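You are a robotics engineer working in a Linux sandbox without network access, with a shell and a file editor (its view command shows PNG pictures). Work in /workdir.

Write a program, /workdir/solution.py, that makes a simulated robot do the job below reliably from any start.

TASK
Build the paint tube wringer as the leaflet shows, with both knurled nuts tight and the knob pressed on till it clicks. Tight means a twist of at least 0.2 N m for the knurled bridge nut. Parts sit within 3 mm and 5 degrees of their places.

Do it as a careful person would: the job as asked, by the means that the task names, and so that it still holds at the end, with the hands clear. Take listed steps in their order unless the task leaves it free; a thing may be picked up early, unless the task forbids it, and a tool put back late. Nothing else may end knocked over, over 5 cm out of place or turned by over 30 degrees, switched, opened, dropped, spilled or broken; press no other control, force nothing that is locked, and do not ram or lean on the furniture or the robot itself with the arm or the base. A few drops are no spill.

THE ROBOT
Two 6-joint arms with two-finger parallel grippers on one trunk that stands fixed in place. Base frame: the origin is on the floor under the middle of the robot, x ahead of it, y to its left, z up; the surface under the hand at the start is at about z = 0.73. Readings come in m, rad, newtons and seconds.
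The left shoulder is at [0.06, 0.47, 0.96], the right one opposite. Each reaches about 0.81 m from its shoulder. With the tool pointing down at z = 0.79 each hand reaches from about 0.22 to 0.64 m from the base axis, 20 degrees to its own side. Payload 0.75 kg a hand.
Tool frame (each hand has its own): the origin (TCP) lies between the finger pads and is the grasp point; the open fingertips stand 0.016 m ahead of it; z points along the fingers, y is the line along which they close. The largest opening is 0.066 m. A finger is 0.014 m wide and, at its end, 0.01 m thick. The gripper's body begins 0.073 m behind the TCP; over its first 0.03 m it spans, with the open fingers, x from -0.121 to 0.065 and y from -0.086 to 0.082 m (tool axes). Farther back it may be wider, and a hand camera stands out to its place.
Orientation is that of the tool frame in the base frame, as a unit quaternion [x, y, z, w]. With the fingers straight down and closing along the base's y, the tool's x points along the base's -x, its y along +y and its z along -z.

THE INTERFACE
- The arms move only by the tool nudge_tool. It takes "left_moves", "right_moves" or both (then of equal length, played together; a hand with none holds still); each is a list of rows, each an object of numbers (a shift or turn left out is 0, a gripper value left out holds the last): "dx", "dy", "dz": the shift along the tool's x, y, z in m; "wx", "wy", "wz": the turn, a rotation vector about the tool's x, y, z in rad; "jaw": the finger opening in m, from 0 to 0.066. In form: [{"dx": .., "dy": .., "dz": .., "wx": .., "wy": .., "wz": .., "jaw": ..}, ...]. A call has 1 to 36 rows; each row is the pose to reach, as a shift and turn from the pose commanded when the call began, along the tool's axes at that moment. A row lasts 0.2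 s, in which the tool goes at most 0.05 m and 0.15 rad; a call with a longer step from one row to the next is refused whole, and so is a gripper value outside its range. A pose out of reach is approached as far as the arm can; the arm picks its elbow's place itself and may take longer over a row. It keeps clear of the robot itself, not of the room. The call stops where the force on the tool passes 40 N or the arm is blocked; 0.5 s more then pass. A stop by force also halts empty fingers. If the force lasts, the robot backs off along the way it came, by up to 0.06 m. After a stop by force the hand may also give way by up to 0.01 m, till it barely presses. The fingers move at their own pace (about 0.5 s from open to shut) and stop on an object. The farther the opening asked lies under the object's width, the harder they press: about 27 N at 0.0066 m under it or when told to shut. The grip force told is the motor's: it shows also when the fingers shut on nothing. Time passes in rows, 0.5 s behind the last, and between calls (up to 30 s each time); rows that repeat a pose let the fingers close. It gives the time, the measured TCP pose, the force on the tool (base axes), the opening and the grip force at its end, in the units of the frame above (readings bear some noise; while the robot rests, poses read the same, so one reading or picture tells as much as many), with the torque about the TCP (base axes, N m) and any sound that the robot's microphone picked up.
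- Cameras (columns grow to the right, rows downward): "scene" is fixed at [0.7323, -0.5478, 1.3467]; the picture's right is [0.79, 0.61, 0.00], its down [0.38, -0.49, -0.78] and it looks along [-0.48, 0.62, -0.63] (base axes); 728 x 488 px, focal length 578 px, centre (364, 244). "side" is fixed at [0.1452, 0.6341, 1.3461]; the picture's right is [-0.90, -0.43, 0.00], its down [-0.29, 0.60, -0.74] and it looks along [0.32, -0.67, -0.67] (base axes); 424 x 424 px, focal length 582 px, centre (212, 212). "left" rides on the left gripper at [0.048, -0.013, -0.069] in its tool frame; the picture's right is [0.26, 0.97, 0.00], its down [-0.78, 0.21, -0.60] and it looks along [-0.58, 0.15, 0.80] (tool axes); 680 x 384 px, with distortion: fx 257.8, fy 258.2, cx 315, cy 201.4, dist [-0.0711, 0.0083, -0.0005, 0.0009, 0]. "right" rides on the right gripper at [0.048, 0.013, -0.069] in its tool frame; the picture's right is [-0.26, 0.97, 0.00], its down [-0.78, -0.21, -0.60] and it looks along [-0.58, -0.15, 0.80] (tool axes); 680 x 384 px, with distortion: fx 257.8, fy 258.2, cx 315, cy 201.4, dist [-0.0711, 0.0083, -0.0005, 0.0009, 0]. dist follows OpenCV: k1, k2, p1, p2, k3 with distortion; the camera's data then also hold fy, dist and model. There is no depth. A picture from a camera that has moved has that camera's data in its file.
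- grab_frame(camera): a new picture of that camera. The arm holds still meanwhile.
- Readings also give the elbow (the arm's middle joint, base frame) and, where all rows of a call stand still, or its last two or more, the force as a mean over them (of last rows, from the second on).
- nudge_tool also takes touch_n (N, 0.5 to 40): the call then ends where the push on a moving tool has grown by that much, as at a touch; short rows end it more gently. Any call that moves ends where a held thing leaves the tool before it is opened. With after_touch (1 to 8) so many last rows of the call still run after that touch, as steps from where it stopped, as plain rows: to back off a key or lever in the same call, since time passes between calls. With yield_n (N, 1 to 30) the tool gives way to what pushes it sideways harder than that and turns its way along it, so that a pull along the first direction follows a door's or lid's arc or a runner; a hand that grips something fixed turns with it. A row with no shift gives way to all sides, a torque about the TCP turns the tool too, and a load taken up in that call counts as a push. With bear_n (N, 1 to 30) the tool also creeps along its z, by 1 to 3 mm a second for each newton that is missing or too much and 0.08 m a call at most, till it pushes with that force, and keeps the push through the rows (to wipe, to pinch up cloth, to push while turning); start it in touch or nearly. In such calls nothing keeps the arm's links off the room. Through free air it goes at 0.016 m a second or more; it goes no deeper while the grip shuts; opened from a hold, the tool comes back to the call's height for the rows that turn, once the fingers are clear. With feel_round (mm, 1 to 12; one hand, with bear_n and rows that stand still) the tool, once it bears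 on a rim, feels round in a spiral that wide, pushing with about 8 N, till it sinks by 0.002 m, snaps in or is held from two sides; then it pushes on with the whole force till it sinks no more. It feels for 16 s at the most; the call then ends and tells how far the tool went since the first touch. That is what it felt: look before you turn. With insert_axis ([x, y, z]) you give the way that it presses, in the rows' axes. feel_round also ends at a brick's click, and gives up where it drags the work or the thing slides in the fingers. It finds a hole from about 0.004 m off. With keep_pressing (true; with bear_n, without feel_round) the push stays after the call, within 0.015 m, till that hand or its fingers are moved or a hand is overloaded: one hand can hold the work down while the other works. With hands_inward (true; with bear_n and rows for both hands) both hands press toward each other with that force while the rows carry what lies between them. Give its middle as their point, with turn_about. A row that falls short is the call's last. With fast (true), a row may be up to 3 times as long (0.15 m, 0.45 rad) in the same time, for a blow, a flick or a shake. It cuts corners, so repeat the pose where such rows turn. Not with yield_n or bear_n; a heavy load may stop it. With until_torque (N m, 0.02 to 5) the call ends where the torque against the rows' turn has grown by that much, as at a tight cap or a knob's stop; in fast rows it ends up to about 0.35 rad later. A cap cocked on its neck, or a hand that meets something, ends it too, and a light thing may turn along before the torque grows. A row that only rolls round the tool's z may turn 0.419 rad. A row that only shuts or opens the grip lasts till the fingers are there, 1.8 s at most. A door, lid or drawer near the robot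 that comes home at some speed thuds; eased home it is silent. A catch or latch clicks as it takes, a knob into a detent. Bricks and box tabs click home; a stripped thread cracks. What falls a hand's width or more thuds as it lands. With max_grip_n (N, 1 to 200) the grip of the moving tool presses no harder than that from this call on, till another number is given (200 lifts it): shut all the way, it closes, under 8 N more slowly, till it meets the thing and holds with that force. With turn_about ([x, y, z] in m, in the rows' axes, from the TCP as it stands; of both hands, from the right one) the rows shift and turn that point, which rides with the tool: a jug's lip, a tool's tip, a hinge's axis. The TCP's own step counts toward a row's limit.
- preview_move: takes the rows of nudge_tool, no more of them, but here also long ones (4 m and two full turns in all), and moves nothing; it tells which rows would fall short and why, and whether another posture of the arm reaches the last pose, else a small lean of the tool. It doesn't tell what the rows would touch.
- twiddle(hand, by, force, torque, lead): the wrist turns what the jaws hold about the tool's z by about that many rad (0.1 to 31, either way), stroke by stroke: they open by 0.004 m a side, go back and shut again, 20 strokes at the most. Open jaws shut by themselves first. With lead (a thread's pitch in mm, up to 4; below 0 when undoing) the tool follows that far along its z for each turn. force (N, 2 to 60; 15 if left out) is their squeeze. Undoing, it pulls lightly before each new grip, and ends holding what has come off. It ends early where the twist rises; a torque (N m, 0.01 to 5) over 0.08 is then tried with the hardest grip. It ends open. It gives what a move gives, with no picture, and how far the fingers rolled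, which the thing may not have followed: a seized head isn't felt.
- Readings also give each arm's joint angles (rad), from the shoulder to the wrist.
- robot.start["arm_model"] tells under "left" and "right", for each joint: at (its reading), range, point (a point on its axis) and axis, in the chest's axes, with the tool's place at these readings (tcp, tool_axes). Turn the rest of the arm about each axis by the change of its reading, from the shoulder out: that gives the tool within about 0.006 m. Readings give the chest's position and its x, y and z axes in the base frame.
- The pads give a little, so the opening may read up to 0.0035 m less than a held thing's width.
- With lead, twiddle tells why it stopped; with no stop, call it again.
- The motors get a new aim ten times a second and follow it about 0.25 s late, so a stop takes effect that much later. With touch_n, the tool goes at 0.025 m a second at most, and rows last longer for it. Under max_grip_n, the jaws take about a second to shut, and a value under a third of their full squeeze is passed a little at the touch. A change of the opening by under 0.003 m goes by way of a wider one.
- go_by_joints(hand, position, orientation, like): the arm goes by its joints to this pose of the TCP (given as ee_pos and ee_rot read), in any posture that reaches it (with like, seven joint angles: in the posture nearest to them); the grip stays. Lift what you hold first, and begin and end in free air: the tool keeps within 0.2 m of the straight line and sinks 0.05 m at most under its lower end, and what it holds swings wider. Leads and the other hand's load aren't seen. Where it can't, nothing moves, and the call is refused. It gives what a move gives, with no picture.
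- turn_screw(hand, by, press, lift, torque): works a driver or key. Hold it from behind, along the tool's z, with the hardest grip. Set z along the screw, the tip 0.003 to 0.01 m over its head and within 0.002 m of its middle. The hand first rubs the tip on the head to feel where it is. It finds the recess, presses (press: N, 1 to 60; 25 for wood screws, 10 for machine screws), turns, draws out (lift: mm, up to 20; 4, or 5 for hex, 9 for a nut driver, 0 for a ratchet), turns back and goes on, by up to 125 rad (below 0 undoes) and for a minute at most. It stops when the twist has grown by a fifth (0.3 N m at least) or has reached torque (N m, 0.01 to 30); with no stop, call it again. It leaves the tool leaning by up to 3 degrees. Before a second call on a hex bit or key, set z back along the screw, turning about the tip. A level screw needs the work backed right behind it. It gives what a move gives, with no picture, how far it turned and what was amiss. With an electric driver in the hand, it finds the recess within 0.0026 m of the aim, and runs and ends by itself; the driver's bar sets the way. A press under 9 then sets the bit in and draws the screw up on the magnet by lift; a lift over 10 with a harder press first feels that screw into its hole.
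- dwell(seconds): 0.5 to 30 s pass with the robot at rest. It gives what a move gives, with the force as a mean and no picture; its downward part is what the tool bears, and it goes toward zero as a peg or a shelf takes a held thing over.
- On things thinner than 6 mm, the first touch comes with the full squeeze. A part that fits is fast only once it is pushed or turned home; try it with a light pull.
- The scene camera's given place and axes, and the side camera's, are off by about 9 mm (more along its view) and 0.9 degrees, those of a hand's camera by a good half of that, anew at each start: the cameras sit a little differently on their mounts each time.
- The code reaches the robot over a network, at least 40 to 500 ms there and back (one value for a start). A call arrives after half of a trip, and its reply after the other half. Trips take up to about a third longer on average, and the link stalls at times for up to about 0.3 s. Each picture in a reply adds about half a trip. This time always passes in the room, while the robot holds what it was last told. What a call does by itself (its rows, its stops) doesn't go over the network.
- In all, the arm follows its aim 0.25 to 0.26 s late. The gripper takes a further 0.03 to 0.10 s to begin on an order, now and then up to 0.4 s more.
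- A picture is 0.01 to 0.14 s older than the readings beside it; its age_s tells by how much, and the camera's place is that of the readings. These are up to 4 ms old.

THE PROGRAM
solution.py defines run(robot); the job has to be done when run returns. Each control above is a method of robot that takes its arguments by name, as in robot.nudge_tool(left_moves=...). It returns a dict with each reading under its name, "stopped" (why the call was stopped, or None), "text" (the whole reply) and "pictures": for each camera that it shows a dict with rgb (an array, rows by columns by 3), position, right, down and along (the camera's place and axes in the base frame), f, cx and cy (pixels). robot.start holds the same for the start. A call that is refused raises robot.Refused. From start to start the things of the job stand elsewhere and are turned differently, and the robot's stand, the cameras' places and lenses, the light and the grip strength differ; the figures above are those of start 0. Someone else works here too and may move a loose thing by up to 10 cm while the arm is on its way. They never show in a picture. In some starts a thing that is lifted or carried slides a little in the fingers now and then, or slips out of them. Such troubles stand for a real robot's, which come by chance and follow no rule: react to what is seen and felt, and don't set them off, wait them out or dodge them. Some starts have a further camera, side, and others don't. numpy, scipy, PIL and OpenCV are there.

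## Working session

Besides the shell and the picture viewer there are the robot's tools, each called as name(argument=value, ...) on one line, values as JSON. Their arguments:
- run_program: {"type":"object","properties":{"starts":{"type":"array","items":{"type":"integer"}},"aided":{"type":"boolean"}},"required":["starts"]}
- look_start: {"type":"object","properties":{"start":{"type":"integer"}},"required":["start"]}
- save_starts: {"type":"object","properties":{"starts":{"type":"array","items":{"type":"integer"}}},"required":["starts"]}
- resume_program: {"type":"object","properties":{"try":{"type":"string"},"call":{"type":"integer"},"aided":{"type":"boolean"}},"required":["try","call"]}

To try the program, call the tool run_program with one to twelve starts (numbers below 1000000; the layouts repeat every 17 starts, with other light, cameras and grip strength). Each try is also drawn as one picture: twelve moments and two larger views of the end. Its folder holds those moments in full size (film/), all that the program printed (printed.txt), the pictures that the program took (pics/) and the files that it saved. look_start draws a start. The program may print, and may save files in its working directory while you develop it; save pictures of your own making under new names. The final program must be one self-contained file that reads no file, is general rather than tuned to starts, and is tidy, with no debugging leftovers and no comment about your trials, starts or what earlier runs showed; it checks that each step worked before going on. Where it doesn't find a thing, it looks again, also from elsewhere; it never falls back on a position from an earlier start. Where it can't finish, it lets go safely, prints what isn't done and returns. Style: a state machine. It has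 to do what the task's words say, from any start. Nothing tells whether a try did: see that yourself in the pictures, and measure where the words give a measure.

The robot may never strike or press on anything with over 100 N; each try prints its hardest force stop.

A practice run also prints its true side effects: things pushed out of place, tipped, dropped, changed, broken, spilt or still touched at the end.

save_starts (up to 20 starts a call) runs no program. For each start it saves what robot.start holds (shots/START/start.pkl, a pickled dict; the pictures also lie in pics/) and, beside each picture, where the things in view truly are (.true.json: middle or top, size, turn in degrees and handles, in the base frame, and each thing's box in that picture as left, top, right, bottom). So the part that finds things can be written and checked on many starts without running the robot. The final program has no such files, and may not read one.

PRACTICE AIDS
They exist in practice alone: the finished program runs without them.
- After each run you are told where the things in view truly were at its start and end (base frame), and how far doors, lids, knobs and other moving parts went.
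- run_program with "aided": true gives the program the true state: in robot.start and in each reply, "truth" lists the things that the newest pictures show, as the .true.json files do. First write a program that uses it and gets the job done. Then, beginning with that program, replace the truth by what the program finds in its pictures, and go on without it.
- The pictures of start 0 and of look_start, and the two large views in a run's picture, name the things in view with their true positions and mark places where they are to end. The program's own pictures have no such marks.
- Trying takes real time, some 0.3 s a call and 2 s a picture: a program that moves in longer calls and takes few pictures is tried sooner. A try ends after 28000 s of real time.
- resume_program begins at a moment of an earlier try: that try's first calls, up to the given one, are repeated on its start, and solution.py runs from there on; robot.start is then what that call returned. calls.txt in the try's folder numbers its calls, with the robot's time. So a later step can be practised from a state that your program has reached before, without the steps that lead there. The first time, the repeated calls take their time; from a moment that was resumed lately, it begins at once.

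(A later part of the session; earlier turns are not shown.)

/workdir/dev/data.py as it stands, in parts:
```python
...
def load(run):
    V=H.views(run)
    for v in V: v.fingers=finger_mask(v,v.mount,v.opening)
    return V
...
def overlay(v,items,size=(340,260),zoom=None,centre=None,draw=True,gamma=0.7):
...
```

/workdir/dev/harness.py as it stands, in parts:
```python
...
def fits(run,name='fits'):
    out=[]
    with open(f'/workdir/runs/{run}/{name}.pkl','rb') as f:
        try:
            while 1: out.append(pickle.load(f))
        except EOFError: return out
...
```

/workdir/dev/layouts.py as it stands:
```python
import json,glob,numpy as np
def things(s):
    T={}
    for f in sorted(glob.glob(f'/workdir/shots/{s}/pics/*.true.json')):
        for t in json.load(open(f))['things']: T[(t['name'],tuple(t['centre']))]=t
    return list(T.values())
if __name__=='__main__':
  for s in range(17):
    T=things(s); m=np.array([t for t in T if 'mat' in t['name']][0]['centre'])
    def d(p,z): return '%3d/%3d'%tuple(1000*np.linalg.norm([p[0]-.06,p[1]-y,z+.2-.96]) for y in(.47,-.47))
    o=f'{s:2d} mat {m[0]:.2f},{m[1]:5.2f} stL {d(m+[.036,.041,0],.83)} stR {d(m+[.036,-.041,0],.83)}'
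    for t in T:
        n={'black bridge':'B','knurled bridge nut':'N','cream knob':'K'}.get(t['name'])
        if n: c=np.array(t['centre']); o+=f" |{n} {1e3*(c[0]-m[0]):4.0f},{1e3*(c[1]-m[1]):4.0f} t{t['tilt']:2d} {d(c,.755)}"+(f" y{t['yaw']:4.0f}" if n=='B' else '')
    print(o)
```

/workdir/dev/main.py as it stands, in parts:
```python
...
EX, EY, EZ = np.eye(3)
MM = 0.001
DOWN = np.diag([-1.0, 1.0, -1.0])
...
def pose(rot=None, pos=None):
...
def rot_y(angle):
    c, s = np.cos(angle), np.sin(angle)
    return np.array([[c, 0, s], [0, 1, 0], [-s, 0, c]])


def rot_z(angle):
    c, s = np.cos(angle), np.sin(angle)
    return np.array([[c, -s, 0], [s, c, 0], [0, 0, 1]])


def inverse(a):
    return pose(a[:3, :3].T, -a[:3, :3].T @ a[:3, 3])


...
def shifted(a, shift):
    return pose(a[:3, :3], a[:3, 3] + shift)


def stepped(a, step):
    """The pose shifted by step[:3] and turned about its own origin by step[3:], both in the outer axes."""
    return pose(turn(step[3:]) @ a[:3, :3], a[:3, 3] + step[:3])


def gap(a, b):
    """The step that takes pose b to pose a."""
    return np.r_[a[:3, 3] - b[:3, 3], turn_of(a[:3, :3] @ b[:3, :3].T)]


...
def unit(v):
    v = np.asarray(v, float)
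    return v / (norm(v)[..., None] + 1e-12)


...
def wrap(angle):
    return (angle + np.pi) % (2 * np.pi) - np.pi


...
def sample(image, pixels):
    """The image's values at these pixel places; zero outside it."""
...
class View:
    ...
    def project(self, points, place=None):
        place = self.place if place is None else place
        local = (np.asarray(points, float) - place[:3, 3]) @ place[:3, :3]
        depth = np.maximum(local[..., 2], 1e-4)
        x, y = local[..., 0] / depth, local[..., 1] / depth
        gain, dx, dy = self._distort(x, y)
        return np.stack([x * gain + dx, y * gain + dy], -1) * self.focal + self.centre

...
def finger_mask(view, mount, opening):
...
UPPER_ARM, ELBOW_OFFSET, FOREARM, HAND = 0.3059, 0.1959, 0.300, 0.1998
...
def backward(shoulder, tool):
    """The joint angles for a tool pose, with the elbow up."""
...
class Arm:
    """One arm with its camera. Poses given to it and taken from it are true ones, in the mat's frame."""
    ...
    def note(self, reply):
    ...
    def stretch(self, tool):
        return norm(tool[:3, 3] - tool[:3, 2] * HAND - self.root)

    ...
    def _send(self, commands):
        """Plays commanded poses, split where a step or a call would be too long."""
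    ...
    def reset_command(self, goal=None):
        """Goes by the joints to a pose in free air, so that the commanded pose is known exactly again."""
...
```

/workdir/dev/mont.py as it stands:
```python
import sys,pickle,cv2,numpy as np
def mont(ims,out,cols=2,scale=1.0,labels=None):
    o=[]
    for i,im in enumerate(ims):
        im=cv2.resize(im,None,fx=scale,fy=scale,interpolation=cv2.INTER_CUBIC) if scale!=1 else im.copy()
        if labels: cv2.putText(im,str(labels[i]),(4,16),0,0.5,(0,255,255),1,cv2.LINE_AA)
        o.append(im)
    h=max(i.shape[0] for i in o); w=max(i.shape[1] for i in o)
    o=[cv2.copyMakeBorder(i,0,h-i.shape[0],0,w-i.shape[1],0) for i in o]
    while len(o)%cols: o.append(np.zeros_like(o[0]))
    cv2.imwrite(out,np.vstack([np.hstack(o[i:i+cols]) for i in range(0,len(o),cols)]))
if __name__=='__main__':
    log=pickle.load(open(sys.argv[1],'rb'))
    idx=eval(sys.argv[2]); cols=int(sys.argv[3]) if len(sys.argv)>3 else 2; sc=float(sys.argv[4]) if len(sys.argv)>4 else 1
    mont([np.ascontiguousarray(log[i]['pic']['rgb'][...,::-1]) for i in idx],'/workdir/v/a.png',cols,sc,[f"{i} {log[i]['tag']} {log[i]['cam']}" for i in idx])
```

```bash
cd /workdir; grep -E "^(30[0-9]|31[0-9]|32[0-9]|33[0-9]) " runs/035_start3/log.txt | grep -v settle | cut -c1-150;  grep -E "^(3[0-6][0-9]) " runs/035_start16/log.txt | grep -E "measure" | cut -c1-150; grep -E "^18[3-5] " runs/035_start13/replies.txt | cut -c1-330; cd dev; python3 - <<'E'
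from data import *
import main
ims=[]
for run,c in (('035_start8',146),('035_start4',164),('035_start13',185),('035_start13',178),('035_start16',359),('035_start3',328)):
    F=H.fits(run); v=H.load(f'/workdir/runs/{run}/views/{c:04d}.pkl'); v.fingers=finger_mask(v,v.mount,v.opening)
    L=[(getattr(main,name),v.place@inverse(place)@p) for n,name,g,p,s,place in F if n==c and name!='FRAME']
    if L: ims.append(overlay(v,L[:1],(500,330)))
    else: ims.append(cv2.resize(np.ascontiguousarray(v.rgb[...,::-1]),(500,330)))
mont(ims,'/workdir/v/a.png',3)
E
```

```text
306 frame [-0.1 0.0 -0.0|0.0 -0.0 0.1] 0.681
306 measure left nut [-0.4 0.1 -0.5|0.0 -0.0 0.0] 0.597
319 frame [0.0 -0.2 -0.1|0.0 -0.0 -0.0] 0.663
319 measure left nut [-0.4 0.2 0.3|-0.0 -0.1 0.0] 0.578
328 frame [-0.0 0.3 -0.0|-0.0 -0.0 0.2] 0.563
328 measure left nut [-0.1 -0.2 1.1|0.0 -0.0 0.0] 0.507
339 !! stopped in row 10 (left hand): the held thing left the tool; the commanded pose is now the measured one
339 TROUBLE stopped in row 10 (left hand): the held thing left the tool; the commanded pose is now the measured one
339 == state 339 recover left nut t=741.6
307 measure left nut [0.0 -0.1 0.1|0.0 0.0 -0.0] 0.72
319 measure left nut [0.1 -0.1 0.2|0.0 0.1 0.0] 0.683
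328 measure left nut [0.1 -0.1 -0.2|0.0 0.0 0.0] 0.682
337 measure left nut [0.1 -0.1 -0.1|0.0 0.0 -0.0] 0.696
349 measure left nut [0.1 -0.1 0.0|0.0 0.1 -0.0] 0.677
359 measure left nut [0.1 -0.1 0.3|0.0 0.1 -0.0] 0.663
367 !! stopped in row 13 (left hand): the held thing left the tool; the commanded pose is now the measured one
367 TROUBLE stopped in row 13 (left hand): the held thing left the tool; the commanded pose is now the measured one
183 nudge_tool {'right_moves': 3} clock: 382.8 | right_ee_pos: [0.4899, -0.1854, 0.7697] | right_contact_force: [0.4, 0.9, 2.1] | right_mean force: [-0.69, 0.37, 3.74] | right_ft_torque: [0.01, 0.07, 0.0] | right_gripper_width: 0.0 | right_gripper_force: 25.2 | right_joint angles: [0.459, 0.724, 0.0, 1.534, 0.496, 0.752, -2.847]
184 nudge_tool {'right_moves': 4} clock: 384.2 | right_ee_pos: [0.4831, -0.1925, 0.7861] | right_contact_force: [4.4, 2.7, -1.9] | right_ft_torque: [0.01, -0.07, 0.0] | right_gripper_width: 0.0 | right_gripper_force: 25.6 | right_joint angles: [0.449, 0.675, 0.0, 1.559, 0.48, 0.801, -2.822] | right joints allow a turn about the 
185 grab_frame {'camera': 'right'} taken
```

View /workdir/v/a.png

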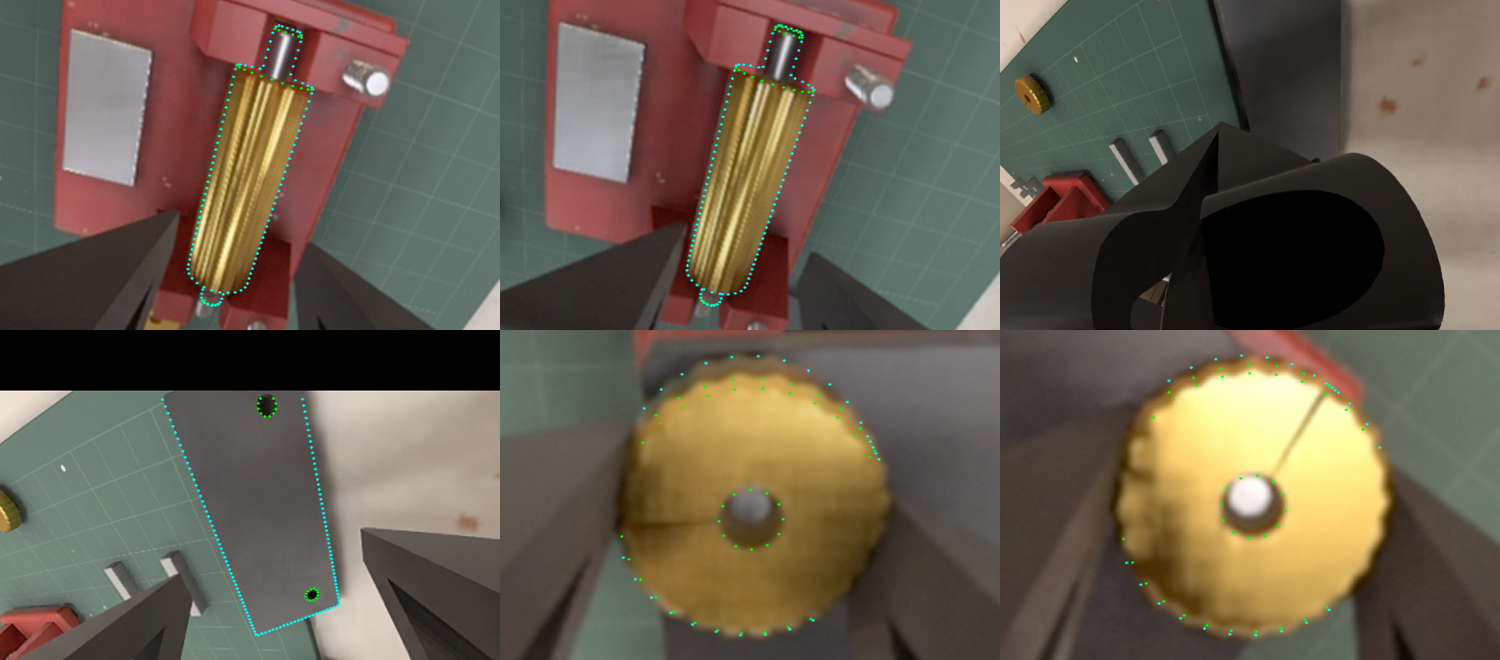

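```bash
cd /workdir; cat > solution.py <<'E'
import sys; sys.path.insert(0,'/workdir/dev')
import main,harness as H,numpy as np
from main import *
def run(robot):
    robot=H.wrap(robot); arm=Arm(robot,'left',pose(None,[0,0,0])); 
    for span in (0.588,0.55):
        d=unit([0.5,-0.35,0.0]); rot=rot_z(np.arctan2(d[1],d[0]))@DOWN@rot_y(0.3)
        T=pose(rot,arm.shoulder+d*span+rot[:,2]*HAND+EZ*0.12)
        while arm.stretch(T)>span: T=shifted(T,-d*0.0005)
        arm.reset_command(T)
        def byj(T):
            arm.note(robot.go_by_joints(hand='left',position=T[:3,3].tolist(),orientation=Rotation.from_matrix(T[:3,:3]).as_quat().tolist(),like=arm.reply['left_joint angles'])); arm.command=T
        def byn(T): arm._send([T]*2)
        def byn6(T): arm._send([T]*6)
        for name,f in (('joints',byj),('nudge',byn),('nudge6',byn6)):
            R=[]; t=robot.clock
            for k in range(8):
                f(stepped(T,np.r_[0,0,0.025,0,0,0])); f(T); R.append(np.r_[gap(arm.read,T)[:3]*1e3,(arm.q-backward(arm.shoulder,T))*1e3])
            R=np.array(R); print(span,name,'mean',R.mean(0),'sd',R.std(0),(robot.clock-t)/16)
E
```

```text
(no output)
```

run_program(starts=[3], aided=true)

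```text
start 3: the program ran to its end; ended at 144 s after 98 calls; force stops 0; side effects: none; picture: runs/036_start3/film.png
truly, at the start (base frame, m): steel drive roller middle [0.28, 0.193, 0.753], turned 0.0 degrees; brass roller middle [0.38, 0.205, 0.753], turned 0.0 degrees; black bridge middle [0.46, 0.037, 0.745], turned 67.0 degrees; knurled bridge nut middle [0.214, -0.218, 0.745], turned -92.0 degrees; knurled bridge nut middle [0.303, -0.12, 0.745], turned 69.0 degrees; cream knob middle [0.397, -0.085, 0.749], turned -129.0 degrees; wringer frame middle [0.343, 0.03, 0.784], turned -90.0 degrees; wringer work mat middle [0.34, 0.03, 0.743], turned -90.0 degrees; wringer leaflet middle [0.637, 0.118, 0.863], turned -89.0 degrees
truly, at the end (base frame, m): steel drive roller middle [0.28, 0.193, 0.753], turned 0.0 degrees; brass roller middle [0.38, 0.205, 0.753], turned 0.0 degrees; black bridge middle [0.46, 0.037, 0.745], turned 67.0 degrees; knurled bridge nut middle [0.214, -0.218, 0.745], turned -92.0 degrees; knurled bridge nut middle [0.303, -0.12, 0.745], turned 69.0 degrees; cream knob middle [0.397, -0.085, 0.749], turned -129.0 degrees; wringer leaflet middle [0.637, 0.118, 0.863], turned -89.0 degrees; wringer frame middle [0.343, 0.03, 0.784], turned -90.0 degrees; wringer work mat middle [0.34, 0.03, 0.743], turned -90.0 degrees
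0.588 joints mean [ -2.5  -0.9 -10.1  -4.3  19.1   0.9   0.3  -0.5  -5.6] sd [0.4 0.2 0.3 0.9 2.4 4.3 0.7 2.7 0.5] 1.1187500000000001
0.588 nudge mean [ -3.3   0.8 -14.   -2.5  20.   13.8   0.2  -6.8  -3.8] sd [0.4 0.4 1.5 0.4 1.2 4.5 0.6 2.8 0.4] 1.23125
0.588 nudge6 mean [ -2.    0.8 -12.1  -1.3  20.    6.3   1.   -4.1  -2.7] sd [0.8 0.6 2.5 0.4 2.4 7.1 0.6 3.3 0.6] 2.01875
0.55 joints mean [-1.3  0.3 -6.9 -1.3 12.7  2.9  0.8 -2.4 -3.2] sd [0.2 0.2 0.6 0.3 1.2 1.9 0.6 1.4 0.3] 1.1187500000000004
0.55 nudge mean [-1.3  0.8 -6.9 -0.3 10.3  7.   0.  -5.4 -2.2] sd [0.3 0.2 0.7 0.4 0.8 2.4 0.8 1.6 0.4] 1.2374999999999998
0.55 nudge6 mean [-1.8  1.1 -6.6 -0.1  7.5 11.3 -0.5 -6.8 -2. ] sd [0.5 0.3 1.  0.4 0.8 3.1 0.6 1.6 0.3] 2.0500000000000007
```

```bash
cd /workdir/dev; python3 - <<'E'
from data import *
import main
rows=[]
for run in ('031_start11','031_start3','035_start5','035_start13','035_start16','035_start3'):
    F=[f for f in H.fits(run) if f[1]=='NUT' and f[3][2,3]>0.08 and f[3][2,3]<0.0895]
    for n,name,g,p,s,place in F[:12:max(1,len(F[:12])//5)][:5]:
        v=H.load(f'/workdir/runs/{run}/views/{n:04d}.pkl'); p=v.place@inverse(place)@p
        a=np.radians(np.arange(0,360,0.75)); r=np.arange(3,15.1,0.25)
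        P=p[:3,3]+MM*np.stack([r[:,None]*np.cos(a),r[:,None]*np.sin(a),0*r[:,None]*a+14],-1)
        im=sample(v.rgb.astype(np.float32),v.project(P))[...,::-1].clip(0,255).astype(np.uint8).copy()
        cv2.putText(im,f'{run[4:]} {n}',(2,10),0,.35,(255,255,0)); rows.append(im)
mont(rows,'/workdir/v/a.png',3)
E
```

```text
(no output)
```

View /workdir/v/a.png

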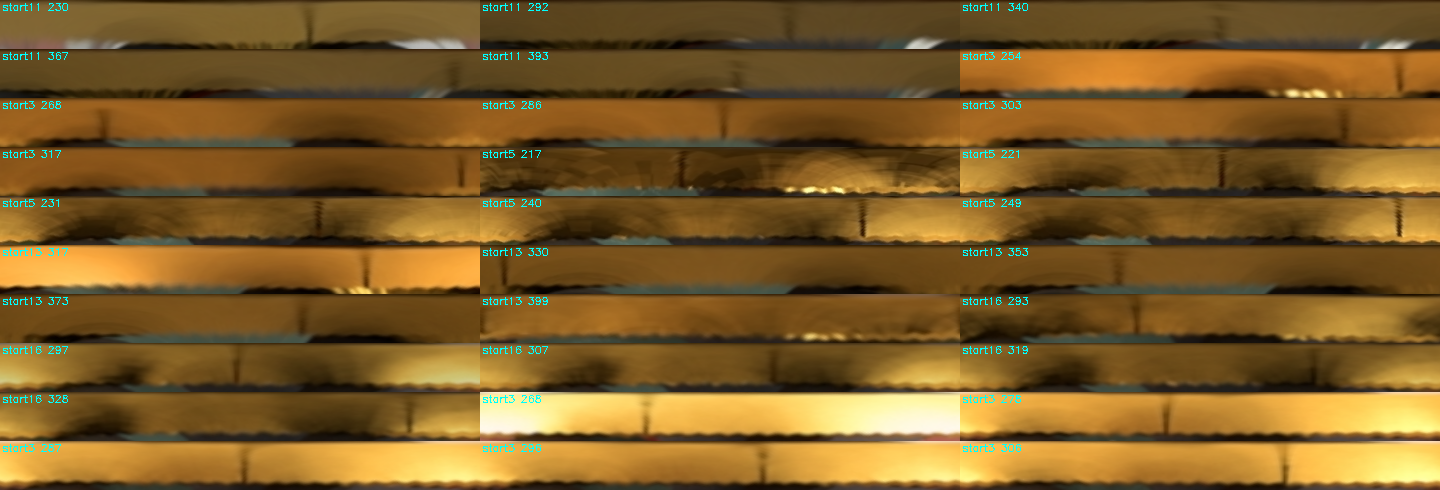

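```bash
cd /workdir; ls; wc -l src/*; cat build.sh; cat dev/rs.sh
```

```text
build.sh
dev
pics
runs
shots
solution.py
src
start0
v
  111 src/10_geometry.py
  280 src/20_camera.py
  142 src/25_shapes.py
   45 src/27_parts.py
  291 src/30_arm.py
  114 src/35_kinds.py
  109 src/40_search.py
  200 src/50_planning.py
  298 src/60_bench.py
  311 src/70_job.py
 1901 total
#!/bin/bash
# dev/main.py = src with LOG lines; dev/final.py = the same without them
cd /workdir; cat src/[0-9]*.py > dev/main.py; grep -v '^\s*LOG(' dev/main.py > dev/final.py
cat >> dev/main.py <<'X'

def LOG(*a): pass
X
python3 -m py_compile dev/main.py dev/final.py
#!/bin/bash
# rs.sh RUN N STATE [UNTIL] -> solution.py resumes there;  no args -> whole run
if [ $# = 0 ]; then c="go.whole(robot)"; else c="go.resume(robot,'$1',$2,'$3','$4')"; fi
printf "import sys; sys.path.insert(0,'/workdir/dev')\nimport go\ndef run(robot):\n    $c\n" > /workdir/solution.py
```

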